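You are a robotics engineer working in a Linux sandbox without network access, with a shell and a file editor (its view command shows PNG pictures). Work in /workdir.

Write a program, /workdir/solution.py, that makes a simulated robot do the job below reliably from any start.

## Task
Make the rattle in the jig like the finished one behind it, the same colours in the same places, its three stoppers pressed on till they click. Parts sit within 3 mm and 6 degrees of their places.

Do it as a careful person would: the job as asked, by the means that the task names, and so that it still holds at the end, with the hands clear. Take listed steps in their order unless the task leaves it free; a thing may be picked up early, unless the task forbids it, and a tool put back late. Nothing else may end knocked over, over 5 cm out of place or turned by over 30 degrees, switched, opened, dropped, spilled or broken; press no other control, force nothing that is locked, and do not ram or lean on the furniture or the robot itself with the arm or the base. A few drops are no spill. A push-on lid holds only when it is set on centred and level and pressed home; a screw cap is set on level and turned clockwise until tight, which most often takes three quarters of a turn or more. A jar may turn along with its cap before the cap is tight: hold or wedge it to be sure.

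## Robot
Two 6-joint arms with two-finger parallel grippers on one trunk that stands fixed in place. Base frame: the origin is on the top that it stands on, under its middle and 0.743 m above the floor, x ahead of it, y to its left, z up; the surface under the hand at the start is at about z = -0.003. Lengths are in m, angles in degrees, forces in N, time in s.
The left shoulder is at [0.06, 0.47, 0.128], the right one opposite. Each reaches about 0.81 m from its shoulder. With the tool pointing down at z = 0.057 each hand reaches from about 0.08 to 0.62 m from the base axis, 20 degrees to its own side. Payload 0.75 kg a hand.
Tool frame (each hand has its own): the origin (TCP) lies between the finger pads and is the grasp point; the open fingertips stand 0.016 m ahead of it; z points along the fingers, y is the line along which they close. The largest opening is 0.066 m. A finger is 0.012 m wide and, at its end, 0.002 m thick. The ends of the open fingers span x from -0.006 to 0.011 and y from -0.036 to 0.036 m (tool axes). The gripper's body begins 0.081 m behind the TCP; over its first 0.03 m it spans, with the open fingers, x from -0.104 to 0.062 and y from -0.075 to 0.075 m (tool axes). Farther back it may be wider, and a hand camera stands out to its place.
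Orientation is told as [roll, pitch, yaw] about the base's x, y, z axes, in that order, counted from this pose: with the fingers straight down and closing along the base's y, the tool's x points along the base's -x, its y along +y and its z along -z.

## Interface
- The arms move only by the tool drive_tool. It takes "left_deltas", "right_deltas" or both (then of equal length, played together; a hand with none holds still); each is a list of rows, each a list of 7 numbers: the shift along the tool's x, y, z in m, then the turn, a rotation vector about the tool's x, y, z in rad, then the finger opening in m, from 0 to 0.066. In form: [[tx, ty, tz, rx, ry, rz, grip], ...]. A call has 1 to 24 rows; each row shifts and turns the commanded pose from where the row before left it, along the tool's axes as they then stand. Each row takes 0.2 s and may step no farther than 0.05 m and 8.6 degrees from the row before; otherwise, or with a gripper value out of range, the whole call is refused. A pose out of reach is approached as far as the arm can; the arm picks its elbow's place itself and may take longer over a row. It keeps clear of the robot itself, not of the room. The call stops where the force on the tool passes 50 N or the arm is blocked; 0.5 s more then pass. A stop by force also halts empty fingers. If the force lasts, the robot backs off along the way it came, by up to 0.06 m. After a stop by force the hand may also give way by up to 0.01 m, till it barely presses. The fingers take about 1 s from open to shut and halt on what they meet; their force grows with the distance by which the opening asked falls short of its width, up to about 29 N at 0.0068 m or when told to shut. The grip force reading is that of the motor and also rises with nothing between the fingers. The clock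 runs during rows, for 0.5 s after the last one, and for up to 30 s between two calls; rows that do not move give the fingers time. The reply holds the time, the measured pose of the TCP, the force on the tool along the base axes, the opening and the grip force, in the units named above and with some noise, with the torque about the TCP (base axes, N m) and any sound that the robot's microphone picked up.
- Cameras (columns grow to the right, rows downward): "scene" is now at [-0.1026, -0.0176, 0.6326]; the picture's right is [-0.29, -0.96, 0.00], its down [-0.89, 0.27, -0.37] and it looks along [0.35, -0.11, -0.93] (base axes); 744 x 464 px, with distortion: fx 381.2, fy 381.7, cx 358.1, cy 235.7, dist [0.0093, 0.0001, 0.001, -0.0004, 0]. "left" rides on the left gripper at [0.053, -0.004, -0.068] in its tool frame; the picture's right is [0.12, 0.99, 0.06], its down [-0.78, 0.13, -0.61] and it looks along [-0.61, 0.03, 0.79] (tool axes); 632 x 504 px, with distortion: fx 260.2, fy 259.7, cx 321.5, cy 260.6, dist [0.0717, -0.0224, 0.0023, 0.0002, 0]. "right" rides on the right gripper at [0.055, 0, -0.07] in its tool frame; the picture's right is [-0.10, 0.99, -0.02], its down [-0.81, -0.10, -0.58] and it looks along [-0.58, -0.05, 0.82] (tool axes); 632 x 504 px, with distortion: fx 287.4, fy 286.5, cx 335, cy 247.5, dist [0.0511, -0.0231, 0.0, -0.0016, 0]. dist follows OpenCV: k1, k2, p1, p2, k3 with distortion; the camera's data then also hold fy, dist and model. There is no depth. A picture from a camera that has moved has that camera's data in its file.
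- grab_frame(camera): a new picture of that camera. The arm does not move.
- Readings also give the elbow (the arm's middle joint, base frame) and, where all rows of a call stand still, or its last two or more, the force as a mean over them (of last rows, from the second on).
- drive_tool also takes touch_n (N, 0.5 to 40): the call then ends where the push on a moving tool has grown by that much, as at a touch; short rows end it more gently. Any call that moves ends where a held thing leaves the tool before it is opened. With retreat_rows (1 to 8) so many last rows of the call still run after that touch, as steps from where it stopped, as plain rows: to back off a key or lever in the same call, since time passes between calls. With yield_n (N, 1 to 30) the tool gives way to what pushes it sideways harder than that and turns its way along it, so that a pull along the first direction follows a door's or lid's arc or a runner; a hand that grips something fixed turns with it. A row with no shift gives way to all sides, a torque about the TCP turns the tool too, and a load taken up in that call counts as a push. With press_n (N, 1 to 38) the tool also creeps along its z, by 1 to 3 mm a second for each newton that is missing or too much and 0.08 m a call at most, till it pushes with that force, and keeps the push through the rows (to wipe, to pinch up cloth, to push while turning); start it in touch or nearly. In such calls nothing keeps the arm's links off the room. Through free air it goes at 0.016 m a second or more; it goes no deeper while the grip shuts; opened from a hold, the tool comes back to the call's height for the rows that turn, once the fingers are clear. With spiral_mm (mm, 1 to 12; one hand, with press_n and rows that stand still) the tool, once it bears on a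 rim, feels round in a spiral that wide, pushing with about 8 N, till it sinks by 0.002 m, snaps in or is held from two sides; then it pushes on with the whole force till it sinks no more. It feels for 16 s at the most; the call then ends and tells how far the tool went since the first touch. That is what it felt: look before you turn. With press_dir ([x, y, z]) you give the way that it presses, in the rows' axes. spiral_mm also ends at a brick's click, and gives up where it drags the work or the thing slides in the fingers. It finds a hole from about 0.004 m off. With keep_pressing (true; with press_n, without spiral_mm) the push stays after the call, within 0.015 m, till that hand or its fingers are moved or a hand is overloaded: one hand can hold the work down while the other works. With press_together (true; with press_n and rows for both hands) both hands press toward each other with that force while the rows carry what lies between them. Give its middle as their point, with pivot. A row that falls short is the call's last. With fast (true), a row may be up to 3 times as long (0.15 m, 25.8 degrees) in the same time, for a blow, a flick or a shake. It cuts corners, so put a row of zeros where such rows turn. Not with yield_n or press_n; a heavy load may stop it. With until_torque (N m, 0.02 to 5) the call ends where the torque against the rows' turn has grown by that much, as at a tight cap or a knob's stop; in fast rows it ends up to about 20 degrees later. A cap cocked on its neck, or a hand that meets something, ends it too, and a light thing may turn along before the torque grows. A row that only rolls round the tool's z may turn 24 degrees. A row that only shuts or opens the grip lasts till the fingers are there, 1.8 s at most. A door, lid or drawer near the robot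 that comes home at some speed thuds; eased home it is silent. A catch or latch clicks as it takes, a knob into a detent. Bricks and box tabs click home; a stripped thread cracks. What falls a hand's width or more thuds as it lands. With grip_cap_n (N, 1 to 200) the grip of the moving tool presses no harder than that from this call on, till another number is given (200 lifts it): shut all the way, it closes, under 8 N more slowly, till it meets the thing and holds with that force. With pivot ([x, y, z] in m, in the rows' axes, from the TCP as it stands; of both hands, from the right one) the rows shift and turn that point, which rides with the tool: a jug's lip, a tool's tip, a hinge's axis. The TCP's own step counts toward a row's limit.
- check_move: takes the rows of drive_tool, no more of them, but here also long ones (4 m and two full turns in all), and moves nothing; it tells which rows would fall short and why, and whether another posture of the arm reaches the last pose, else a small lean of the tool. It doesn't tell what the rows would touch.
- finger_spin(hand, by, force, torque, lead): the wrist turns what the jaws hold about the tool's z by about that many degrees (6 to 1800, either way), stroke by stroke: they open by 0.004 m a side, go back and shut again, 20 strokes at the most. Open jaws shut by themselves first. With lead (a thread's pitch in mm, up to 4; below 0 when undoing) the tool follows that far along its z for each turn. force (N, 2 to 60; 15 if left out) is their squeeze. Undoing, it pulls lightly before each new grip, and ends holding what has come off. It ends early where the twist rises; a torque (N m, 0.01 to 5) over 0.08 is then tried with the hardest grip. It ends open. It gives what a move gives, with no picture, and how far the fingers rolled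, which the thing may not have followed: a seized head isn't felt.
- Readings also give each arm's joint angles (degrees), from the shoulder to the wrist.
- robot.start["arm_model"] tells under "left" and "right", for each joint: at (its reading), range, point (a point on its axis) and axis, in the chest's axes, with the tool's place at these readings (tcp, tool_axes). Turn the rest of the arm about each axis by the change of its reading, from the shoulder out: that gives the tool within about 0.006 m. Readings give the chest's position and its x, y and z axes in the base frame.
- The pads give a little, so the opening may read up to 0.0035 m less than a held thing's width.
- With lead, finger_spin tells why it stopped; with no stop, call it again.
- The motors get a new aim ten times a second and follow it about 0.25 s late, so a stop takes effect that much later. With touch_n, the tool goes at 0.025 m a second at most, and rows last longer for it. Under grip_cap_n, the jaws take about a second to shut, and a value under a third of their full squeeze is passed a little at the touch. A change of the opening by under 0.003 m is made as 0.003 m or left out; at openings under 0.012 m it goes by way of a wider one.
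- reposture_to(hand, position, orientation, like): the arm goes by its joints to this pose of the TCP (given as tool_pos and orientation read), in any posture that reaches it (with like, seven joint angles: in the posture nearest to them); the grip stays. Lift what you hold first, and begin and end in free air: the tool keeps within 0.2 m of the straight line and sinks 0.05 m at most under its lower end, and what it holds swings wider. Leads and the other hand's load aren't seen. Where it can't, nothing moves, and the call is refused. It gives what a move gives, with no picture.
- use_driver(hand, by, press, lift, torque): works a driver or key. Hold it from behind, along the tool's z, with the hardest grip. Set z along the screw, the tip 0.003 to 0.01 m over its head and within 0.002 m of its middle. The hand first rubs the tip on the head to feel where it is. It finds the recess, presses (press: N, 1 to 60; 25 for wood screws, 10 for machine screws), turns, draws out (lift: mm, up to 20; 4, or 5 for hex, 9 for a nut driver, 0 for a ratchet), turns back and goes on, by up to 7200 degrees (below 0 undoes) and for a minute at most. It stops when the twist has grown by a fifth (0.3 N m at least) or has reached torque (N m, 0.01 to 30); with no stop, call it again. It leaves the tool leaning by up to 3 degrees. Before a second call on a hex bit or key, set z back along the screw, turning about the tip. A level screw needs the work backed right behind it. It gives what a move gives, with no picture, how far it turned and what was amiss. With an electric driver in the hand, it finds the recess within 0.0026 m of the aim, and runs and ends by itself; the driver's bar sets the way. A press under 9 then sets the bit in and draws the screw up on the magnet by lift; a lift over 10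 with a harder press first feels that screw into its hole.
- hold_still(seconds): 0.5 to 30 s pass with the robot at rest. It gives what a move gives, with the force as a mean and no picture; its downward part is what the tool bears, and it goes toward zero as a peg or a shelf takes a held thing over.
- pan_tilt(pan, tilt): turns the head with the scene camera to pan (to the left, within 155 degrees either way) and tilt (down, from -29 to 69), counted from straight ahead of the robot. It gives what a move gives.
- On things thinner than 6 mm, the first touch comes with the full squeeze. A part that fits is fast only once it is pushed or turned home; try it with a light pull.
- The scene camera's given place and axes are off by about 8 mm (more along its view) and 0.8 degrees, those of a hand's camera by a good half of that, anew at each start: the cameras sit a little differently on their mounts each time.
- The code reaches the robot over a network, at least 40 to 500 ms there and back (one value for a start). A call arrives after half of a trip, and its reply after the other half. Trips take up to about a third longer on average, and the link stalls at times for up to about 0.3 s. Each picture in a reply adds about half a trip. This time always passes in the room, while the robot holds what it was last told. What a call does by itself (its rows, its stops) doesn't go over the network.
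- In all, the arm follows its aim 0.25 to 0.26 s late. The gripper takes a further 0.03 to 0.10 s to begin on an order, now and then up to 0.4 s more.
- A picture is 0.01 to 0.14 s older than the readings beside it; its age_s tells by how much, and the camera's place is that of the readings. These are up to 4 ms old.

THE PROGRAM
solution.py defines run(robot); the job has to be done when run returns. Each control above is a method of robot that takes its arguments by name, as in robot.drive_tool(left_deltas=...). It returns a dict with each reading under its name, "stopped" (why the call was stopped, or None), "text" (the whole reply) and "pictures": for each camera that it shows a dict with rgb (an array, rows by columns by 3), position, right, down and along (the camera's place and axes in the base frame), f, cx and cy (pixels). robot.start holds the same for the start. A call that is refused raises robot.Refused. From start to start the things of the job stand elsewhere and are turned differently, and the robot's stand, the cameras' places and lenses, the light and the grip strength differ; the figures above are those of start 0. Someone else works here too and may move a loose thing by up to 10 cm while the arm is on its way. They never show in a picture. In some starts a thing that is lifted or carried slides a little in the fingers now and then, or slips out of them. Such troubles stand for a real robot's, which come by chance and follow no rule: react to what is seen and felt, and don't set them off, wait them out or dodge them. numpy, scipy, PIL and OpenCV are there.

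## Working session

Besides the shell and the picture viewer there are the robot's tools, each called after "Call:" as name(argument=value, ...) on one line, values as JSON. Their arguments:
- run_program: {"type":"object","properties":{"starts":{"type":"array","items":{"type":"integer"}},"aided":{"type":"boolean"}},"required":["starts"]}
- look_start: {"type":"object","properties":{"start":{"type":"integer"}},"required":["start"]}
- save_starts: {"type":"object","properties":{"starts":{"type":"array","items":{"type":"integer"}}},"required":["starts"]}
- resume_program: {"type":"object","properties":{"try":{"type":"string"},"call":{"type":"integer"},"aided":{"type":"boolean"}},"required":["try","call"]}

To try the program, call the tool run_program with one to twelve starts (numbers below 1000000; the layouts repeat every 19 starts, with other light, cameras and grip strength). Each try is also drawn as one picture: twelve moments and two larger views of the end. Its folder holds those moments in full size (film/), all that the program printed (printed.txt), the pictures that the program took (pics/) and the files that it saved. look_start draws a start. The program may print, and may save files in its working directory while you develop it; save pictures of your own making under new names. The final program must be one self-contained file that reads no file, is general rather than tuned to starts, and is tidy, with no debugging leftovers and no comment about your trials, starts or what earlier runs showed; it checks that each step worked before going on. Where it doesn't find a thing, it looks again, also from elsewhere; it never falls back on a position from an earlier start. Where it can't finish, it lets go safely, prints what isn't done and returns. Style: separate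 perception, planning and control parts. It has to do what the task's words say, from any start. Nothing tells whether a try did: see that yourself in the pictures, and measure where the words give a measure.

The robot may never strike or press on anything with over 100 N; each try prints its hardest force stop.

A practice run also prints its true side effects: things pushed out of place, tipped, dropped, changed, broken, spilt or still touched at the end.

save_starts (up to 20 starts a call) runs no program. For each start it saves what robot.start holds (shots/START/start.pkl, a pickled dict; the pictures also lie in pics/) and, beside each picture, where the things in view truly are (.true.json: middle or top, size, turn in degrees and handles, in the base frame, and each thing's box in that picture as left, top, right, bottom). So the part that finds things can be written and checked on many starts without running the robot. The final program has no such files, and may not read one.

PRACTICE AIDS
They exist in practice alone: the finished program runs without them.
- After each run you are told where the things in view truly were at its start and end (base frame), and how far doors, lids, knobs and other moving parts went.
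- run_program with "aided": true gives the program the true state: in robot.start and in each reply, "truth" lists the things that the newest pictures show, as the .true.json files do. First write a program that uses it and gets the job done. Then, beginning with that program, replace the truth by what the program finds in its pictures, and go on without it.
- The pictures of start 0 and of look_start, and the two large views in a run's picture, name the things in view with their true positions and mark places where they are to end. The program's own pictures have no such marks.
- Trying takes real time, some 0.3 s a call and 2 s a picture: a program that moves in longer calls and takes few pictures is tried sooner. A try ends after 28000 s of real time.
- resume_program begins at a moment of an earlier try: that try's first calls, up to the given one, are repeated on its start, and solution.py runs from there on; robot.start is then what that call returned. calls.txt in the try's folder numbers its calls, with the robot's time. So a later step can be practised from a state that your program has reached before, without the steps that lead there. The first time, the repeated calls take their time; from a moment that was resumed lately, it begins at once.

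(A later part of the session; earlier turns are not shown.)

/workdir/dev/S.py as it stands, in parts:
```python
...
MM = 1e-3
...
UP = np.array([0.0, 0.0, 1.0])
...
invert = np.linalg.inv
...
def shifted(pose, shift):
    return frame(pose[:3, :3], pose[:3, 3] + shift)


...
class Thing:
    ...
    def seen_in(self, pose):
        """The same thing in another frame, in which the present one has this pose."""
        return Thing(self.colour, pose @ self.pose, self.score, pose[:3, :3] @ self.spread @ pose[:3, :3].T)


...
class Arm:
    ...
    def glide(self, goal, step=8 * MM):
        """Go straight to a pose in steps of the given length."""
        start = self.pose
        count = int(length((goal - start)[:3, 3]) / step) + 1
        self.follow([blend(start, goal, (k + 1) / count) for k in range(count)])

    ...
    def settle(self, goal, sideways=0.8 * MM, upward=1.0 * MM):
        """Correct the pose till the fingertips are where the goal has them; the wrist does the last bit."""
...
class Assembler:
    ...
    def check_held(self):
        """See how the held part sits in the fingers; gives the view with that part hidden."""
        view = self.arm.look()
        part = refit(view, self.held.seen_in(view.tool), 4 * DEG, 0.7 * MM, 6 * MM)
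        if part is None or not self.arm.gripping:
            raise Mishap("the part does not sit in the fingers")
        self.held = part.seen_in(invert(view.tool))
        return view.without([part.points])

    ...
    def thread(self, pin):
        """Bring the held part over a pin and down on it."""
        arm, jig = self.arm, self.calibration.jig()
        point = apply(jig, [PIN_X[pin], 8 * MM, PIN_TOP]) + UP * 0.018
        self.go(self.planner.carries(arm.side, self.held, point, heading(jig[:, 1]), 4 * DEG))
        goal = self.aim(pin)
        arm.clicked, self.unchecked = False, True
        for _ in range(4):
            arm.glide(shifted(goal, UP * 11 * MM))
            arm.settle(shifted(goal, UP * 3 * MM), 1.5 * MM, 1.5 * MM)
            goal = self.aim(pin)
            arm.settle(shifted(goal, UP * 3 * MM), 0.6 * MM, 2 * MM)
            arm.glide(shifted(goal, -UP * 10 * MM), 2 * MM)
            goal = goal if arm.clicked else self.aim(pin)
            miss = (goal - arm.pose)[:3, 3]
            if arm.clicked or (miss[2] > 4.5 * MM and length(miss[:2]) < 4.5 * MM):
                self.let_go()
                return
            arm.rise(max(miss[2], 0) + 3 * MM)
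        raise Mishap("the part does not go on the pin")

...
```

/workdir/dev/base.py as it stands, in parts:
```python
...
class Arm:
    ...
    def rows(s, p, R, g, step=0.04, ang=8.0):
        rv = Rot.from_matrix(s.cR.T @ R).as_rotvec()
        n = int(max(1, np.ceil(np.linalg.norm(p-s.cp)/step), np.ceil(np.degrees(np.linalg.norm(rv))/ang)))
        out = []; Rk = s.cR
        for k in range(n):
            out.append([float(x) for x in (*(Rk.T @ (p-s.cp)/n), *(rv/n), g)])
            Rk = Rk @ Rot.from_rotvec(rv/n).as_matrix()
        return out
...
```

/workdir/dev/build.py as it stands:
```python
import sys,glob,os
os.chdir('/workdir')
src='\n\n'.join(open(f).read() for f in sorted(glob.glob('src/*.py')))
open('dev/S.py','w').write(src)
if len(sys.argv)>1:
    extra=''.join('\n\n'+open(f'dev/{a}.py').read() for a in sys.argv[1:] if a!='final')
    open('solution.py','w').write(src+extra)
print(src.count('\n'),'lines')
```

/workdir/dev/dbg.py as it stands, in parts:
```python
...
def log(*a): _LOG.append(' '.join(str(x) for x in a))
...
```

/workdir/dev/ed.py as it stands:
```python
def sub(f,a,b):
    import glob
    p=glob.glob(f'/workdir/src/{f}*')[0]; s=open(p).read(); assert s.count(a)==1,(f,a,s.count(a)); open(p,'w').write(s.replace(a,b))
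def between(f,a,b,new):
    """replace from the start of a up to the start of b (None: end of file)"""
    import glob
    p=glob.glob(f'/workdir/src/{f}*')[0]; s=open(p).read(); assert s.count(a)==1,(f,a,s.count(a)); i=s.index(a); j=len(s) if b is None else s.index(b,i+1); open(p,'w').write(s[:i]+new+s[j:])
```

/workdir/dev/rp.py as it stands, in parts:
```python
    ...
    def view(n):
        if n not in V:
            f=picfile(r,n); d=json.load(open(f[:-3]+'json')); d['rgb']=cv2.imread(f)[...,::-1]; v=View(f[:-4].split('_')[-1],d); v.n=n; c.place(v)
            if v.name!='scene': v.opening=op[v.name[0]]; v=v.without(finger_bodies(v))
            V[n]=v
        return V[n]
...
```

View /workdir/dev/v.png

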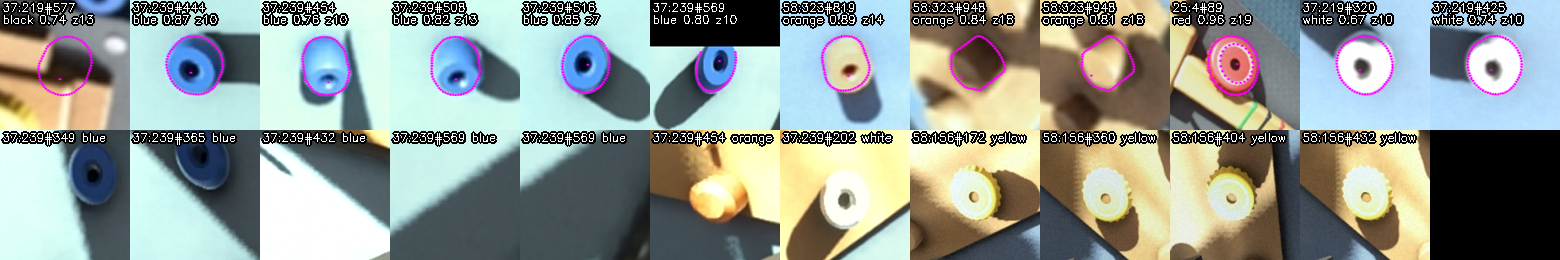

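```bash
cd /workdir/dev; cat > t109.py <<'E'
import re,sys,glob,numpy as np
N=0
for r in sys.argv[1:]:
  for f in sorted(glob.glob(f'/workdir/runs/{int(r):03d}_start*/log.txt')):
    seq=[];out=[];n=0
    for l in open(f):
        m=re.search(r'view(\d+)',l); n=int(m[1]) if m else n
        if '>pick' in l:
            if seq: out.append(seq)
            seq=[]
        m=re.match(r'\s*held\s+<(\w+) \[([^\]]*)\] ax\[([^\]]*)\] q([\d.]+)',l)
        if m: seq.append((m.group(1),np.array(m.group(2).split(),float),np.array(m.group(3).split(),float),float(m.group(4)),n))
    out.append(seq)
    for s in out:
        N+=1
        if s and (min(x[3] for x in s)<.66 or any(np.linalg.norm(a[1]-b[1])>1.8 or np.linalg.norm(a[2]-b[2])>7 for a,b in zip(s,s[1:]))):
            print(f.split('/')[3],s[0][4],s[0][0],' | '.join(f'{p[0]:.1f},{p[2]:.1f} a{a[0]:.0f} q{q:.2f}' for c,p,a,q,n in s[:7]))
print(N)
E
python3 t109.py 39 43 47 49 52 53 58| cut -c1-200
```

```text
039_start106 117 green 1.9,7.2 a-1 q0.96 | 1.9,7.3 a-1 q0.96 | 1.8,7.3 a-1 q0.95 | 2.0,7.6 a-1 q0.96
039_start203 660 orange 1.9,10.0 a0 q0.90 | 2.1,9.7 a-3 q0.54 | 3.5,9.6 a-6 q0.57 | 2.5,8.2 a-7 q0.70 | 2.7,7.7 a-10 q0.70 | 2.7,7.5 a-11 q0.77 | 2.9,7.4 a-12 q0.63
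039_start203 768 orange 3.3,9.7 a-1 q0.62 | 3.5,9.9 a-1 q0.93 | 4.1,9.4 a-1 q0.81 | 3.7,9.5 a-0 q0.93
039_start219 475 orange 1.7,11.0 a-0 q0.87 | 2.1,10.5 a-2 q0.62 | 2.3,10.5 a-2 q0.80 | 2.1,10.6 a-1 q0.63
039_start219 515 orange 2.2,9.9 a-1 q0.90 | 2.5,9.7 a-2 q0.57 | 2.4,9.7 a-2 q0.80 | 2.3,9.7 a-3 q0.87
039_start219 552 orange 1.2,11.6 a2 q0.87 | 1.3,10.9 a-1 q0.65 | 1.3,11.1 a-1 q0.80
039_start229 634 orange 2.2,11.4 a10 q0.77 | 2.2,10.8 a9 q0.63 | 2.0,10.7 a8 q0.70
039_start4 523 orange 1.7,10.5 a-0 q0.83 | 1.8,10.3 a-2 q0.64 | 2.7,10.0 a-3 q0.60 | 1.4,8.7 a-1 q0.80
039_start4 565 orange 2.7,10.7 a-1 q0.60 | 3.7,10.8 a-2 q0.60 | 3.1,11.0 a-1 q0.77 | 2.6,11.0 a0 q0.83
043_start77 212 white 1.8,11.7 a-50 q0.63
043_start79 269 black 2.6,10.4 a-5 q1.00 | 4.2,9.3 a-8 q0.68 | 3.2,9.5 a-6 q1.00 | 2.9,10.0 a-5 q1.00
043_start79 577 orange 2.4,9.3 a-1 q0.67 | 2.6,9.1 a-2 q0.57 | 2.8,9.3 a-2 q0.83 | 2.6,9.5 a-2 q0.83
043_start81 265 black 2.3,10.7 a-1 q0.97 | 3.7,9.8 a-4 q0.63 | 2.7,10.0 a-3 q0.93 | 2.5,10.3 a-3 q0.93
043_start81 351 yellow 2.7,12.4 a7 q0.97 | 2.8,12.3 a7 q0.99 | 2.7,13.0 a6 q1.00 | 2.7,13.1 a6 q0.95 | 2.7,13.1 a6 q0.96 | 2.7,13.1 a6 q0.95
047_start97 198 white 2.8,14.0 a8 q0.73 | 2.3,12.2 a5 q1.00 | 2.6,11.6 a4 q0.97 | 2.9,11.1 a4 q0.97
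049_start141 198 white 0.6,12.6 a7 q0.73 | 0.2,10.7 a5 q0.97 | 0.6,10.2 a4 q0.93 | 0.9,9.8 a4 q0.93
049_start141 225 black 3.6,13.5 a17 q0.79 | 2.8,11.2 a14 q1.00 | 3.4,10.6 a12 q0.88 | 3.7,10.2 a11 q0.94
049_start142 232 white 2.6,9.9 a2 q0.63 | 3.6,10.4 a3 q0.90 | 3.7,10.3 a4 q0.90 | 3.8,10.1 a5 q0.90
049_start99 229 white 1.4,15.7 a-2 q0.85 | 2.6,14.7 a-4 q0.79 | 3.1,13.8 a-4 q1.00 | 2.6,12.5 a-4 q0.97 | 2.9,11.9 a-3 q1.00 | 3.2,11.4 a-2 q0.97
052_start153 304 white 2.0,13.4 a5 q0.80 | 1.4,11.6 a3 q0.93 | 1.8,11.0 a2 q0.93 | 2.0,10.6 a2 q0.90
052_start153 659 orange 2.6,10.6 a8 q0.83 | 2.8,10.5 a8 q0.83 | 2.8,10.4 a8 q0.80 | 2.8,9.2 a6 q0.63
058_start303 293 white 2.0,8.7 a2 q0.63 | 2.0,8.7 a3 q0.77 | 2.1,8.7 a3 q0.70 | 2.3,8.6 a4 q0.90
058_start312 228 yellow 5.5,11.2 a-2 q0.95 | 5.5,11.5 a-2 q0.97 | 5.5,11.6 a-2 q0.97 | 5.4,11.6 a-2 q0.97
058_start312 389 yellow 4.3,12.5 a-1 q1.00 | 4.2,12.8 a-2 q0.99 | 4.1,12.8 a-1 q0.99 | 4.1,12.9 a-1 q0.99
058_start323 515 orange 3.0,12.1 a-1 q0.90 | 3.3,11.5 a-1 q0.77 | 4.8,10.6 a-2 q0.52 | 4.2,10.2 a-1 q0.73 | 6.1,8.7 a-3 q0.53 | 6.9,7.4 a-6 q0.58 | 6.6,6.9 a-5 q0.60
058_start323 643 orange 2.1,10.0 a-1 q0.73 | 3.3,9.2 a-4 q0.73 | 2.7,9.1 a-2 q0.60 | 3.1,9.4 a-2 q0.73
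996
```

```bash
cd /workdir/dev; python3 - <<'E'
from ed import *
sub('60','''        self.held = part.seen_in(invert(view.tool))
''','''        if part.score > 0.7:  # a poorer fit tells only that the part is still there
            self.held = part.seen_in(invert(view.tool))
''')
E
cat ../src/50_control.py; cat th2.py
```

```text
# ======================================================================================
# Control
# ======================================================================================


class Mishap(Exception):
    """A step did not work out; it may be tried again."""


class NoWay(Mishap):
    """The arm cannot get to a place."""


def read_pose(reply, side):
    rotation = Rotation.from_euler("xyz", reply[f"{side}_orientation"], degrees=True).as_matrix()
    return frame(rotation @ FINGERS_DOWN, reply[f"{side}_tool_pos"])


class Arm:
    """Moves one hand to true poses, allowing for the joints' offsets and their friction."""

    PLAY = np.radians([0.12, 0.27, 0.32, 0.1, 0.14, 0.1])  # how far a moving joint trails its command
    PLAY_BY_REACH = np.radians([0, 1.55, 0, 0, 0, 0])
    SAG = np.radians([0, 0, 0.33, 0, 0, 0])  # how far a joint gives way under the arm's weight
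    SAG_BY_REACH = np.radians([0, 2.75, 0, 0, 0, 0])
    STIFFNESS = np.array([100, 290, 250, 80, 50, 10])  # N m per radian
    HIGH_ENOUGH = 0.22

    def __init__(self, robot, side, calibration):
        self.robot, self.side, self.calibration = robot, side, calibration
        self.kinematics = calibration.kinematics[side]
        self.reply = robot.start
        self.command = read_pose(self.reply, side)
        self.width = min(self.opening, MAX_OPENING)
        self.lag = np.zeros(6)
        self.closed = self.clicked = False

    @property
    def opening(self):
        return self.reply[f"{self.side}_opening"]

    @property
    def gripping(self):
        return self.opening > self.width + 2 * MM

    @property
    def push(self):
        return self.reply[f"{self.side}_ft_force"][2]

    @property
    def joints(self):
        return self.kinematics.inverse(read_pose(self.reply, self.side))

    @property
    def pose(self):
        return self.kinematics.forward(self.joints + self.calibration.offsets(self.side))

    @property
    def bias(self):
        """How far each joint is off its command, beyond what its play and its sag explain."""
        return wrap(self.kinematics.inverse(self.command) - self.joints - self.lag + self.sag(self.pose))

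    def reach(self, pose):
        return length((pose[:3, 3] - self.kinematics.shoulder)[:2])

    def sag(self, pose):
        return self.SAG + self.SAG_BY_REACH * self.reach(pose)

    def anchor(self):
        """Command the present pose outright, so that it is known where the rows count from."""
        command = self.kinematics.forward(self.joints + self.lag - self.sag(self.pose))
        orientation = Rotation.from_matrix(command[:3, :3] @ FINGERS_DOWN.T).as_euler("xyz", degrees=True)
        with contextlib.suppress(self.robot.Refused):
            self.reply = self.robot.reposture_to(hand=self.side, position=command[:3, 3].tolist(),
                                                 orientation=orientation.tolist(),
                                                 like=self.reply[f"{self.side}_joint angles"])
            self.command = command

    def drive(self, commands, **options):
        """Send commanded poses as rows, cut into steps that the robot accepts."""
        poses = [self.command]
        for command in commands:
            step = invert(poses[-1]) @ command
            count = int(max(length(step[:3, 3]) / 0.048, length(turn_vector(step[:3, :3])) / (8.4 * DEG))) + 1
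            poses += [blend(poses[-1], command, (k + 1) / count) for k in range(count)]
        steps = [invert(before) @ after for before, after in zip(poses, poses[1:])]
        rows = [np.r_[step[:3, 3], turn_vector(step[:3, :3]), self.width].tolist() for step in steps]
        self.command = poses[-1]
        for first in range(0, len(rows), 24):
            self.reply = self.robot.drive_tool(**{f"{self.side}_deltas": rows[first:first + 24]}, **options)
            self.clicked |= any(sound in str(self.reply.get("heard")) for sound in ("snap", "click"))
            trouble = self.reply["stopped"] or next((key for key in self.reply if "out of reach" in key), None)
            if trouble:
                self.command, self.lag = read_pose(self.reply, self.side), np.zeros(6)
                raise (Mishap if self.reply["stopped"] else NoWay)(trouble)

    def follow(self, path):
        """Pass through true poses; each joint's command leads it by its play."""
        joints, bias, commands = self.joints, np.clip(self.bias, -4 * DEG, 4 * DEG), []
        for pose in path:
            target = self.kinematics.inverse(pose) - self.calibration.offsets(self.side)
            play = self.PLAY + self.PLAY_BY_REACH * self.reach(pose)
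            self.lag = np.clip(self.lag + 8 * (target - joints), -play, play)
            lead = bias + self.lag - self.sag(pose)
            commands.append(self.kinematics.forward(self.kinematics.confined(target + lead)))
            joints = target
        self.drive(commands)

    def glide(self, goal, step=8 * MM):
        """Go straight to a pose in steps of the given length."""
        start = self.pose
        count = int(length((goal - start)[:3, 3]) / step) + 1
        self.follow([blend(start, goal, (k + 1) / count) for k in range(count)])

    def travel(self, path, goal):
        """Follow a long path through free air, then come down on the goal."""
        if abs(self.bias).max() > 1.3 * DEG:  # the robot may have cut rows short without telling
            self.anchor()
        self.follow(path)
        self.glide(goal, 15 * MM)

    def settle(self, goal, sideways=0.8 * MM, upward=1.0 * MM):
        """Correct the pose till the fingertips are where the goal has them; the wrist does the last bit."""
        for _ in range(8):
            pose = self.pose
            miss = apply(goal, PAD) - apply(pose, PAD)
            if miss[2] < 0 and self.push > 15:
                break
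            if abs(miss[2]) > upward or length(miss[:2]) > max(3 * MM, sideways):
                self.follow([goal])
            elif length(miss[:2]) > sideways:
                wrist = apply(pose, -self.kinematics.links[2] * UP)
                lever = apply(pose, PAD) - wrist
                self.follow([frame(turn_between(lever, lever + miss * [1, 1, 0]), wrist) @ shifted(pose, -wrist)])
            else:
                break

    def set_width(self, width, squeeze=200):
        """Move the fingers and wait till they are there or have met something."""
        self.closed = width <= self.width if self.closed else width < self.width
        self.width = float(np.clip(width, 0, MAX_OPENING))
        for _ in range(6):
            before = self.opening
            self.drive([self.command] * 3, grip_cap_n=squeeze)
            if min(abs(self.opening - before), abs(self.opening - self.width)) < 1 * MM:
                break

    def raised(self, height, way=UP):
        return shifted(self.pose, way * np.clip(self.HIGH_ENOUGH - self.pose[2, 3], 0, height))

    def rise(self, height=0.03):
        self.glide(self.raised(height))

    @contextlib.contextmanager
    def pressing(self, hardest):
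        """Push straight down, ever harder, till there is a click or the push is so hard; ease off afterwards.

        Each joint is wound up by the torque that the push asks of it, so that the fingertips do not drag.
        """
        start, joints = self.kinematics.inverse(self.command), self.kinematics.inverse(self.pose)
        levers = np.array([(apply(self.pose, TIP) - apply(self.kinematics.forward(joints + step), TIP))[2] / 1e-5
                           for step in 1e-5 * np.eye(6)])
        for force in np.arange(4, 64, 4):
            if self.clicked or self.push > hardest:
                break
            self.drive([self.kinematics.forward(start + force * levers / self.STIFFNESS)])
        try:
            yield
        finally:
            self.drive([blend(self.command, self.kinematics.forward(start), share) for share in (0.25, 0.5, 0.75, 1)])

    def look(self):
        """A new view of the hand's camera, with the fingers hidden."""
        view = View(self.side, self.robot.grab_frame(camera=self.side)["pictures"][self.side])
        view.opening = self.opening
        self.calibration.place(view)
        return view.without(finger_bodies(view))
# error budget of threading, in hand frame (fwd, left)
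import sys,re,glob,collections,numpy as np
np.set_printoptions(precision=2,suppress=True,linewidth=200)
C=collections.defaultdict(list); f=lambda s:np.array(s.split(),float)
for r in sys.argv[1:]:
  for d in sorted(glob.glob(f'/workdir/runs/{int(r):03d}_start*')):
    try: L=open(d+'/log.txt').read()
    except: continue
    for seg in L.split('>thread')[1:]:
        ok=re.split(r'>let_go|!! ',seg)[0]
        parts=re.split(r'aim-pose \[(.*?)\]',ok); col=re.search(r'held <(\w+)',ok)
        if not col or len(parts)<7: continue
        k={'orange':'stopper','red':'cap','green':'cap','yellow':'cap'}.get(col.group(1),'bead')
        yaw=np.radians(float(re.search(r'go -> .*?\]y(-?\d+)',ok).group(1))); R=np.array([[np.cos(yaw),np.sin(yaw),0],[-np.sin(yaw),np.cos(yaw),0],[0,0,1]])
        ms=re.findall(r'miss \[(.*?)\]',parts[4]); a2=f(parts[3])
        before=f(ms[-2]) if len(ms)>1 else -a2-[0,0,3]
        held=re.findall(r'held <\w+ \[(.*?)\] ax\[(.*?)\]',ok)
        row=np.r_[len(parts)==7,R@a2,R@before,R@f(ms[-1]),R@f(parts[5]),f(held[1][0])[[0,2]],f(held[1][1])[:2],(f(held[2][0])-f(held[1][0]))[[0,2]],(f(held[2][1])-f(held[1][1]))[0]]
        C[k].append(row)
        if not row[0]: print(d[-11:],k,row[1:].round(1))
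print('cols: aim2(3) before(3) endmiss(3) aim3(3) heldxz ax(2) dheld(3)')
for k,v in C.items():
    v=np.array(v); v=v[v[:,0]==1][:,1:]; print(k,len(v),'\n mean',v.mean(0),'\n std ',v.std(0))
```

```bash
cd /workdir/dev; python3 th2.py 39 43 47 49 52 53 58 | cut -c1-220; grep -l "left the tool" ../runs/*/log.txt; grep -c "left the tool" ../runs/0[3-5]*/log.txt | grep -v ':0'; grep -h -B14 "left the tool" ../runs/053_start154/log.txt | cut -c1-260 | tail -34
```

```text
39_start203 stopper [ 1.6 -0.1 -4.6  0.1 -0.5  0.5  4.7  1.6  8.1 -6.1 -2.3  1.8  3.5  9.6 -6.2 -1.7 -1.  -1.4 -0.7]
043_start79 bead [-0.4  0.  -3.5  0.4 -0.   0.5 -0.6 -1.3  8.2  0.1  1.7  1.3  2.2 12.  -2.8 10.3 -0.3  0.2  1.7]
043_start81 cap [  0.1   0.9  -2.2   0.2  -0.2   0.8   0.6   0.3   5.8  -0.4  -0.3   4.4   2.7  13.    5.5 -20.1   0.    0.1   0.5]
047_start87 bead [-0.2  0.9 -3.  -0.1 -0.4  1.9  2.6  4.3 10.5 -2.4 -5.  -1.1  2.4 11.3 -2.4  3.2 -0.1 -0.9 -1.4]
047_start92 stopper [ 0.   0.4 -2.1 -0.  -0.4 -0.9  0.6  1.8  6.8  0.1 -0.6  3.1  3.8 10.6 -0.5 -0.8  0.  -0.1 -0.7]
49_start142 bead [ 1.6  0.4 -4.4 -0.2 -0.3 -0.6  3.   1.   8.1 -2.1 -0.7  0.6  2.1 11.5 -2.1  1.5  0.7 -1.3 -3.4]
49_start144 stopper [ 0.7  0.6 -2.3 -0.2  0.1 -0.1  0.3  1.3  7.5 -0.1 -0.8  2.5  2.5 11.5 -0.6 -0.7  0.1 -0.1  0. ]
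049_start93 stopper [ 0.4 -1.2 -3.1  0.8 -0.1 -0.2  2.3  0.7  5.2 -1.3 -0.1  3.3  2.6 11.6 -0.4  0.1  0.8 -1.  -2.4]
049_start99 bead [ -1.4  -5.2 -15.9   0.6   4.5   7.8   2.    3.3   6.8  -2.1  -4.    2.    3.1  13.8  -3.7  -2.   -0.5  -1.3  -0.2]
52_start146 stopper [ 1.7  1.3 -3.8  0.3 -0.3  0.   2.2  3.8  9.2 -2.3 -4.2 -0.3  1.8  8.8 -1.1 -0.1  0.3 -1.1 -2.1]
52_start148 stopper [ 0.7 -0.1 -3.2 -0.6 -1.2 -0.3  0.8  1.8  9.6 -0.6 -1.5  0.5  4.1 11.9 -1.7  0.4  0.   0.  -0.2]
53_start157 stopper [ 1.7 -0.2 -3.4 -0.5 -0.1  0.   4.1  2.2 10.7 -3.8 -2.5 -0.7  2.7 11.7 -0.3 -0.1  0.4 -0.2 -1.9]
58_start156 bead [ 0.8  0.7 -1.8  0.1  0.2  1.4  2.1  2.9 10.9 -1.4 -3.3 -1.6  2.2 11.1 -0.7  2.   0.4 -0.7 -2.1]
58_start323 stopper [ 2.4 -0.2 -4.  -0.  -0.5  0.   4.   3.1 11.3 -5.3 -2.  -0.9  4.8 10.6 -2.5 -6.3 -0.6 -0.4  1.7]
cols: aim2(3) before(3) endmiss(3) aim3(3) heldxz ax(2) dheld(3)
cap 322 
 mean [ 0.31  0.08 -2.95 -0.04  0.01 -0.13  0.06  0.16  0.96 -0.14 -0.15  9.05  2.6   8.93 -0.91  0.11 -0.01 -0.01  0.07] 
 std  [0.56 0.58 0.8  0.34 0.33 0.76 0.77 0.83 1.4  0.7  0.79 1.39 1.05 2.21 2.86 1.15 0.07 0.09 0.2 ]
bead 163 
 mean [ 0.2   0.05 -3.17  0.01 -0.   -0.07 -0.14  0.1   1.26  0.46 -0.03  8.87  2.86 10.43  1.59  0.25  0.01 -0.    0.14] 
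 std  [0.66 0.64 0.95 0.31 0.34 0.72 0.7  0.73 1.18 0.56 0.66 1.23 0.96 1.18 4.4  1.43 0.24 0.24 0.89]
stopper 136 
 mean [ 0.3  -0.08 -3.17 -0.04  0.02 -0.1  -0.06  0.46  3.22  0.13 -0.32  6.86  2.57 10.87 -0.53 -0.15 -0.   -0.02 -0.03] 
 std  [0.63 0.73 0.86 0.32 0.32 0.75 0.6  0.55 0.65 0.57 0.51 0.6  0.75 1.12 1.73 1.26 0.17 0.21 0.52]
../runs/009_start14/log.txt
../runs/009_start3/log.txt
../runs/010_start14/log.txt
../runs/013_start0/log.txt
../runs/013_start14/log.txt
../runs/014_start14/log.txt
../runs/019_start14/log.txt
../runs/020_start4/log.txt
../runs/021_start12/log.txt
../runs/022_start14/log.txt
../runs/022_start18/log.txt
../runs/025_start105/log.txt
../runs/025_start118/log.txt
../runs/026_start105/log.txt
../runs/027_start105/log.txt
../runs/029_start43/log.txt
../runs/029_start49/log.txt
../runs/030_start40/log.txt
../runs/030_start45/log.txt
../runs/030_start46/log.txt
../runs/037_start229/log.txt
../runs/039_start4/log.txt
../runs/040_start238/log.txt
../runs/041_start118/log.txt
../runs/041_start40/log.txt
../runs/041_start63/log.txt
../runs/041_start66/log.txt
../runs/042_start13/log.txt
../runs/042_start14/log.txt
../runs/042_start238/log.txt
../runs/042_start40/log.txt
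../runs/042_start49/log.txt
../runs/043_start83/log.txt
../runs/044_start83/log.txt
../runs/045_start238/log.txt
../runs/045_start49/log.txt
../runs/045_start83/log.txt
../runs/047_start93/log.txt
../runs/047_start97/log.txt
../runs/048_start45/log.txt
../runs/048_start74/log.txt
../runs/048_start83/log.txt
../runs/048_start93/log.txt
../runs/049_start142/log.txt
../runs/049_start93/log.txt
../runs/049_start99/log.txt
../runs/052_start140/log.txt
../runs/052_start99/log.txt
../runs/053_start151/log.txt
../runs/053_start154/log.txt
../runs/053_start162/log.txt
../runs/030_start40/log.txt:2
../runs/030_start45/log.txt:4
../runs/030_start46/log.txt:2
../runs/037_start229/log.txt:2
../runs/039_start4/log.txt:2
../runs/040_start238/log.txt:6
../runs/041_start118/log.txt:3
../runs/041_start40/log.txt:2
../runs/041_start63/log.txt:1
../runs/041_start66/log.txt:2
../runs/042_start13/log.txt:7
../runs/042_start14/log.txt:6
../runs/042_start238/log.txt:8
../runs/042_start40/log.txt:6
../runs/042_start49/log.txt:7
../runs/043_start83/log.txt:2
../runs/044_start83/log.txt:4
../runs/045_start238/log.txt:2
../runs/045_start49/log.txt:2
../runs/045_start83/log.txt:4
../runs/047_start93/log.txt:46
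../runs/047_start97/log.txt:2
../runs/048_start45/log.txt:4
../runs/048_start74/log.txt:13
../runs/048_start83/log.txt:3
../runs/048_start93/log.txt:38
../runs/049_start142/log.txt:2
../runs/049_start93/log.txt:38
../runs/049_start99/log.txt:2
../runs/052_start140/log.txt:2
../runs/052_start99/log.txt:2
../runs/053_start151/log.txt:38
../runs/053_start154/log.txt:2
../runs/053_start162/log.txt:8
   check_held -> view416  0.0s
   >find_stick  view416
    learn_from_jig  view416 None -> [ 332.3 -102.1   -2.7]y-92t[-0.  -0.1] 153/217 wob[ 0.1  0.   0.1  0.2  0.1  0.4 -1.4  0.3  0.4] tab-3.0 s0.961 0.1s
   find_stick -> [ 332.3 -102.1   -2.7]y-92t[-0.  -0.1]  0.1s
      aim-pose [-0.8  0.2 -2.7]
  aim -> [334.7 -82.2  64.9]y-3t[0.9 1.1]  0.2s
    #417 t650 r n1 [331.6 -88.3  66.3] [-0.6, 0.0, -1.5] F [-0.8, -3.0, 2.8] w22.6>28.3/11.4   
      miss [ 0.3 -0.8 -0.8] dq*10 [-0.  -0.   1.6 -2.  -1.1  1.7] lag [-1.   3.7  1.   1.   1.  -1. ]
    #418 t651 r n1 [331.1 -88.3  65.9] [-0.6, 0.2, -1.5] F [-0.9, 0.3, 5.3] w22.6>28.3/11.6   
      miss [-0.2 -0.8 -0.4] dq*10 [-0.2  0.5  0.1 -0.3  1.9 -0.1] lag [-1.   3.7  1.   1.  -1.  -1. ]
    #419 t652 r n1 [331.1 -87.9  64.3] [-0.3, 0.0, -1.5] F [2.3, 4.4, 5.4] w22.6>28.3/11.9   
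      miss [-0.2 -0.4 -1.6] dq*10 [ 0.3 -0.6  4.3 -0.8 -5.1  0.6] lag [-1.   3.7  1.   1.  -1.  -1. ]
    #420 t653 r n1 [331.3 -87.9  67.3] [-0.6, 0.2, -1.5] F [-6.0, -8.3, -3.7] w22.6>28.3/11.9   
      miss [ 0.  -0.4 -0.1] dq*10 [-1.1  1.1 -1.7  2.1  3.  -0.8] lag [ 1.   1.8 -1.  -1.   1.   1. ]
    #421 t656 r n7 [331.5 -85.7  56.3] [-0.1, -0.3, -1.4] F [-4.7, -3.9, -2.4] w22.6>21.6/0.1  stopped in row 7 (right hand): the held thing left the tool; the commanded pose is now the measured one 
!! thread Mishap('stopped in row 7 (right hand): the held thing left the tool; the commanded pose is now the measured one')
```

```bash
cd /workdir/runs; grep -H "^!!.*left the tool" 02[0-5]*/log.txt 03[2-9]*/log.txt 04[379]*/log.txt 05*/log.txt | sed -E 's/\/log.txt:!!//; s/Mishap.*row ([0-9]+).*/row \1/' | sort | uniq -c | head -50; for r in 039_start4 047_start97 049_start142 049_start99 052_start140 052_start99; do echo == $r; grep -m1 -B12 "left the tool" $r/log.txt | grep -E '#|>|held' | cut -c1-130 | tail -6; done
```

```text
      1 020_start4 pick row 3
      1 021_start12 pick row 2
      1 022_start14 pick row 3
      1 022_start18 pick row 3
      1 025_start105 go row 23
      1 025_start105 go row 5
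      1 025_start105 go row 6
      1 025_start118 pick row 3
      1 037_start229 lay row 5
      1 039_start4 pick row 3
      1 043_start83 go row 12
      1 047_start93 go row 13
      1 047_start93 go row 17
      1 047_start93 go row 5
      1 047_start93 pick row 3
     19 047_start93 pick row 4
      1 047_start97 pick row 4
      1 049_start142 close_on row 3
      1 049_start93 go row 8
     18 049_start93 pick row 4
      1 049_start99 pick row 4
      1 052_start140 close_on row 3
      1 052_start99 close_on row 2
      1 053_start151 go row 16
     18 053_start151 pick row 4
      1 053_start154 thread row 7
      1 053_start162 close_on row 3
      1 053_start162 go row 17
      1 053_start162 go row 5
      1 053_start162 lay row 14
== 039_start4
    #403 t670 l n1 [363.6 298.8  36.8] [3.7, 1.9, -34.7] F [1.8, -1.7, 5.7] w43.2>43.0/0.0   
    #404 t671 l n4 [364.  297.   22.8] [3.9, 1.9, -35.3] F [1.6, 0.2, 6.0] w43.2>43.0/0.1   
  >sight  <green [365.2 296.   16.9] ax[ 0.3 -0.5 57.3] q0.97> 0.004
   fit_thing view405 <green [365.2 296.   16.9] ax[ 0.3 -0.5 57.3] q0.97> -> <green [365.3 296.3  17. ] ax[ 0.3 -0.1 57.3] q0.86> 
  sight -> <green [365.3 296.3  17. ] ax[ 0.3 -0.1 57.3] q0.86>  0.0s
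    #406 t674 l n3 [363.4 297.2  20.6] [4.0, 1.8, -35.5] F [0.6, -0.3, -0.3] w22.2>24.1/0.0 {'grip_cap_n': 6} stopped in row 3 (le
== 047_start97
  >close_on  <green [208.3   2.6   0.2] ax[ 0.6  1.2 57.3] q4.00> [24 3] 0.0027
    #396 t602 r n3 [210.2  -1.3  12.8] [-0.4, 1.4, 73.6] F [3.4, 4.7, 18.2] w22.6>28.1/21.6 {'grip_cap_n': 24}  
    #397 t603 r n3 [210.2  -1.3  12.8] [-0.4, 1.4, 73.6] F [2.3, 5.3, 18.9] w22.6>28.1/21.9 {'grip_cap_n': 24}  
    #398 t604 r n3 [210.1  -1.3  12.8] [-0.4, 1.4, 73.6] F [2.7, 6.3, 18.9] w22.6>28.5/5.3 {'grip_cap_n': 3}  
    #399 t606 r n4 [209.6  -0.9  12.6] [0.1, 1.4, 73.5] F [1.4, -0.3, 9.7] w22.6>28.9/3.2   
    #400 t608 r n4 [208.   -1.4  30.7] [0.2, 2.1, 73.4] F [1.4, 2.8, 1.5] w22.6>23.9/0.0  stopped in row 4 (right hand): the held 
== 049_start142
    #170 t302 l n4 [317.5 193.3  28.4] [0.5, 1.9, 27.5] F [1.2, -1.7, 5.9] w42.6>43.0/0.1   
  >sight  <yellow [316.6 192.4  17.5] ax[ 0.6  0.9 57.3] q1.00> 0.004
   fit_thing view171 <yellow [316.6 192.4  17.5] ax[ 0.6  0.9 57.3] q1.00> -> <yellow [316.7 192.5  17.8] ax[ 0.2  0.8 57.3] q0.97
  sight -> <yellow [316.7 192.5  17.8] ax[ 0.2  0.8 57.3] q0.97>  0.1s
  >close_on  <yellow [317.1 191.2  16.6] ax[ 1.2  0.8 57.3] q4.00> [6 12] 0.0027
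    #172 t305 l n3 [316.6 194.6  26.3] [0.3, 2.2, 27.5] F [2.4, -3.1, 1.2] w21.6>21.3/31.2 {'grip_cap_n': 6} stopped in row 3 (lef
== 049_start99
  >close_on  <green [224.4  69.9   2.4] ax[ 0.5  0.8 57.3] q4.00> [24 1] 0.0027
    #572 t906 r n3 [227.4  56.9  17. ] [-0.5, 4.4, 11.2] F [6.1, 17.3, 26.9] w22.4>28.9/19.9 {'grip_cap_n': 24}  
    #573 t908 r n3 [227.4  56.9  17. ] [-0.5, 4.4, 11.2] F [4.6, 17.1, 28.4] w22.4>28.9/20.2 {'grip_cap_n': 24}  
    #574 t909 r n3 [227.4  57.2  17. ] [-0.5, 4.4, 11.2] F [-2.3, -6.6, 20.2] w22.4>29.2/3.3 {'grip_cap_n': 1}  
    #575 t911 r n4 [227.1  57.7  17.2] [-0.6, 4.5, 11.2] F [-2.3, -5.2, 8.5] w22.4>30.0/4.2   
    #576 t913 r n4 [227.5  61.4  36.7] [-0.6, 4.4, 11.4] F [3.8, 9.8, 1.6] w22.4>23.3/0.0  stopped in row 4 (right hand): the held
== 052_start140
  >sight  <yellow [267.9  60.5  24.7] ax[ 0.1  0.9 57.3] q0.94> 0.004
   learn_from_jig  view244 -> [275.8 -11.7  -2. ]y-84t[ 0. -0.] 90/92 wob[ 0.   0.   0.   0.3 -0.  -0.2  0.3  0.1  0.2] tab-1.8 s1
   fit_thing view244 <yellow [267.9  60.5  24.7] ax[ 0.1  0.9 57.3] q0.94> -> <yellow [268.4  60.3  24.5] ax[ 0.   1.  57.3] q0.96
  sight -> <yellow [268.4  60.3  24.5] ax[ 0.   1.  57.3] q0.96>  0.2s
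  >close_on  <yellow [268.6  59.1  25.4] ax[-0.   0.1 57.3] q4.00> [6 12] 0.0027
    #245 t391 r n3 [269.7  64.1  45.4] [-0.2, -0.9, 95.1] F [-3.8, -10.4, -2.5] w26.2>26.6/0.0 {'grip_cap_n': 6} stopped in row 3 
== 052_start99
  >sight  <yellow [257.2  58.2  15. ] ax[ 0.1  1.2 57.3] q0.97> 0.004
   learn_from_jig  view373 -> [261.   -6.4  -8.4]y-89t[-0.1 -0. ] 116/147 wob[-0.1  0.  -0.   0.3  0.1 -0.1  0.8  0.6  0.3] tab-8.
   fit_thing view373 <yellow [257.2  58.2  15. ] ax[ 0.1  1.2 57.3] q0.97> -> <yellow [257.4  58.2  14.7] ax[ 0.1  1.  57.3] q0.93
  sight -> <yellow [257.4  58.2  14.7] ax[ 0.1  1.  57.3] q0.93>  0.1s
  >close_on  <yellow [259.1  56.6  15.8] ax[ 0.2  0.  57.3] q4.00> [6 12] 0.0027
    #374 t569 r n3 [259.8  53.5  34.5] [3.8, 0.0, 94.1] F [4.4, 10.6, 2.1] w22.3>21.8/0.1 {'grip_cap_n': 6} stopped in row 2 (righ
```

```bash
cd /workdir/dev; cat > t110.py <<'E'
import sys,re,glob,collections,numpy as np
np.set_printoptions(precision=2,suppress=True,linewidth=200)
f=lambda s:np.array(s.split(),float); rows=[]
for r in sys.argv[1:]:
  for d in sorted(glob.glob(f'/workdir/runs/{int(r):03d}_start*')):
    L=open(d+'/log.txt').read()
    for seg in L.split('>thread')[1:]:
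        ok=re.split(r'>let_go|!! ',seg)[0]
        parts=re.split(r'aim-pose \[(.*?)\]',ok); col=re.search(r'held <(\w+)',ok)
        if not col or len(parts)!=7 or col[1] not in('red','green','yellow'): continue
        ms=re.findall(r'#\d+ t\d+ (\w) n\d+ \[(.*?)\].*\n\s*miss \[(.*?)\] dq\*10 \[(.*?)\] lag \[(.*?)\]',parts[2]+parts[4])
        if len(ms)<2: continue
        a,b=ms[-2:]; p=f(b[1]); u=p[:2]-[60,470 if b[0]=='l' else -470]; u/=np.linalg.norm(u); R=np.array([[u[0],u[1],0],[-u[1],u[0],0],[0,0,1]])
        rows.append(np.r_[R@f(a[2]),R@f(b[2]),f(a[4]),f(b[4]),f(b[3])])
v=np.array(rows); print(len(v)); m=np.hypot(v[:,3],v[:,4]); print(np.percentile(m,[50,75,90,97,100]), v[:,3:6].mean(0), v[:,3:6].std(0))
print('dq std',v[:,18:].std(0))
for j in range(6):
    ch=v[:,12+j]-v[:,6+j]
    for name,k in (('same',abs(ch)<.3),('+',ch>=.3),('-',ch<=-.3)):
        if k.sum()>3: print(j,name,k.sum(),'dq',v[k,18+j].mean().round(2),v[k,18+j].std().round(2),'miss',v[k,3:6].mean(0),v[k,3:6].std(0))
E
python3 t110.py 39 43 47 49 52 53 58
```

```text
322
[0.92 1.34 1.75 2.15 3.2 ] [0.22 0.01 0.96] [0.93 0.64 1.4 ]
dq std [0.96 1.89 2.62 1.46 2.75 1.97]
0 same 121 dq -0.12 0.94 miss [ 0.24 -0.06  1.07] [0.93 0.61 1.48]
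0 + 78 dq 0.33 0.97 miss [0.27 0.34 1.29] [1.02 0.62 1.29]
0 - 123 dq -0.11 0.92 miss [ 0.18 -0.14  0.65] [0.86 0.59 1.33]
1 same 204 dq -0.5 1.72 miss [ 0.15 -0.04  0.45] [0.83 0.61 1.11]
1 + 118 dq -2.17 1.69 miss [0.35 0.09 1.84] [1.06 0.67 1.42]
2 same 214 dq 0.01 2.52 miss [ 0.2  -0.01  0.6 ] [0.8  0.58 1.28]
2 + 108 dq -0.72 2.74 miss [0.28 0.04 1.68] [1.13 0.73 1.36]
3 same 157 dq -0.03 1.34 miss [ 0.26 -0.07  0.84] [0.95 0.61 1.48]
3 + 70 dq -0.63 1.42 miss [ 0.31 -0.09  1.13] [0.94 0.62 1.28]
3 - 95 dq 0.63 1.45 miss [0.1  0.21 1.04] [0.87 0.64 1.33]
4 same 201 dq -0.65 2.54 miss [0.19 0.05 0.67] [0.83 0.6  1.3 ]
4 - 121 dq 1.49 2.55 miss [ 0.27 -0.06  1.44] [1.06 0.69 1.44]
5 same 145 dq 0.2 1.87 miss [ 0.26 -0.03  1.02] [0.92 0.61 1.5 ]
5 + 88 dq -0.22 2.14 miss [0.11 0.26 0.96] [0.95 0.65 1.27]
5 - 89 dq 0.32 1.93 miss [ 0.28 -0.17  0.87] [0.9  0.59 1.35]
```

```bash
cd /workdir/dev; python3 - <<'E'
from ed import *
sub('60','''            arm.settle(shifted(goal, UP * 3 * MM), 0.6 * MM, 2 * MM)
            arm.glide(shifted(goal, -UP * 10 * MM), 2 * MM)
''','''            arm.settle(shifted(goal, UP * 3 * MM), 0.6 * MM, 2 * MM)
            arm.glide(shifted(goal, -UP * 2 * MM), 2 * MM)
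            arm.settle(shifted(goal, -UP * 2 * MM), 1.5 * MM, 4 * MM)
            arm.glide(shifted(goal, -UP * 10 * MM), 2 * MM)
''')
sub('60','''        """Bring the held part over a pin and down on it."""''','''        """Bring the held part over a pin, centre it again as the tip enters, and slide it down."""''')
E
cd ..; python3 dev/build.py dbg
```

```text
1952 lines
```

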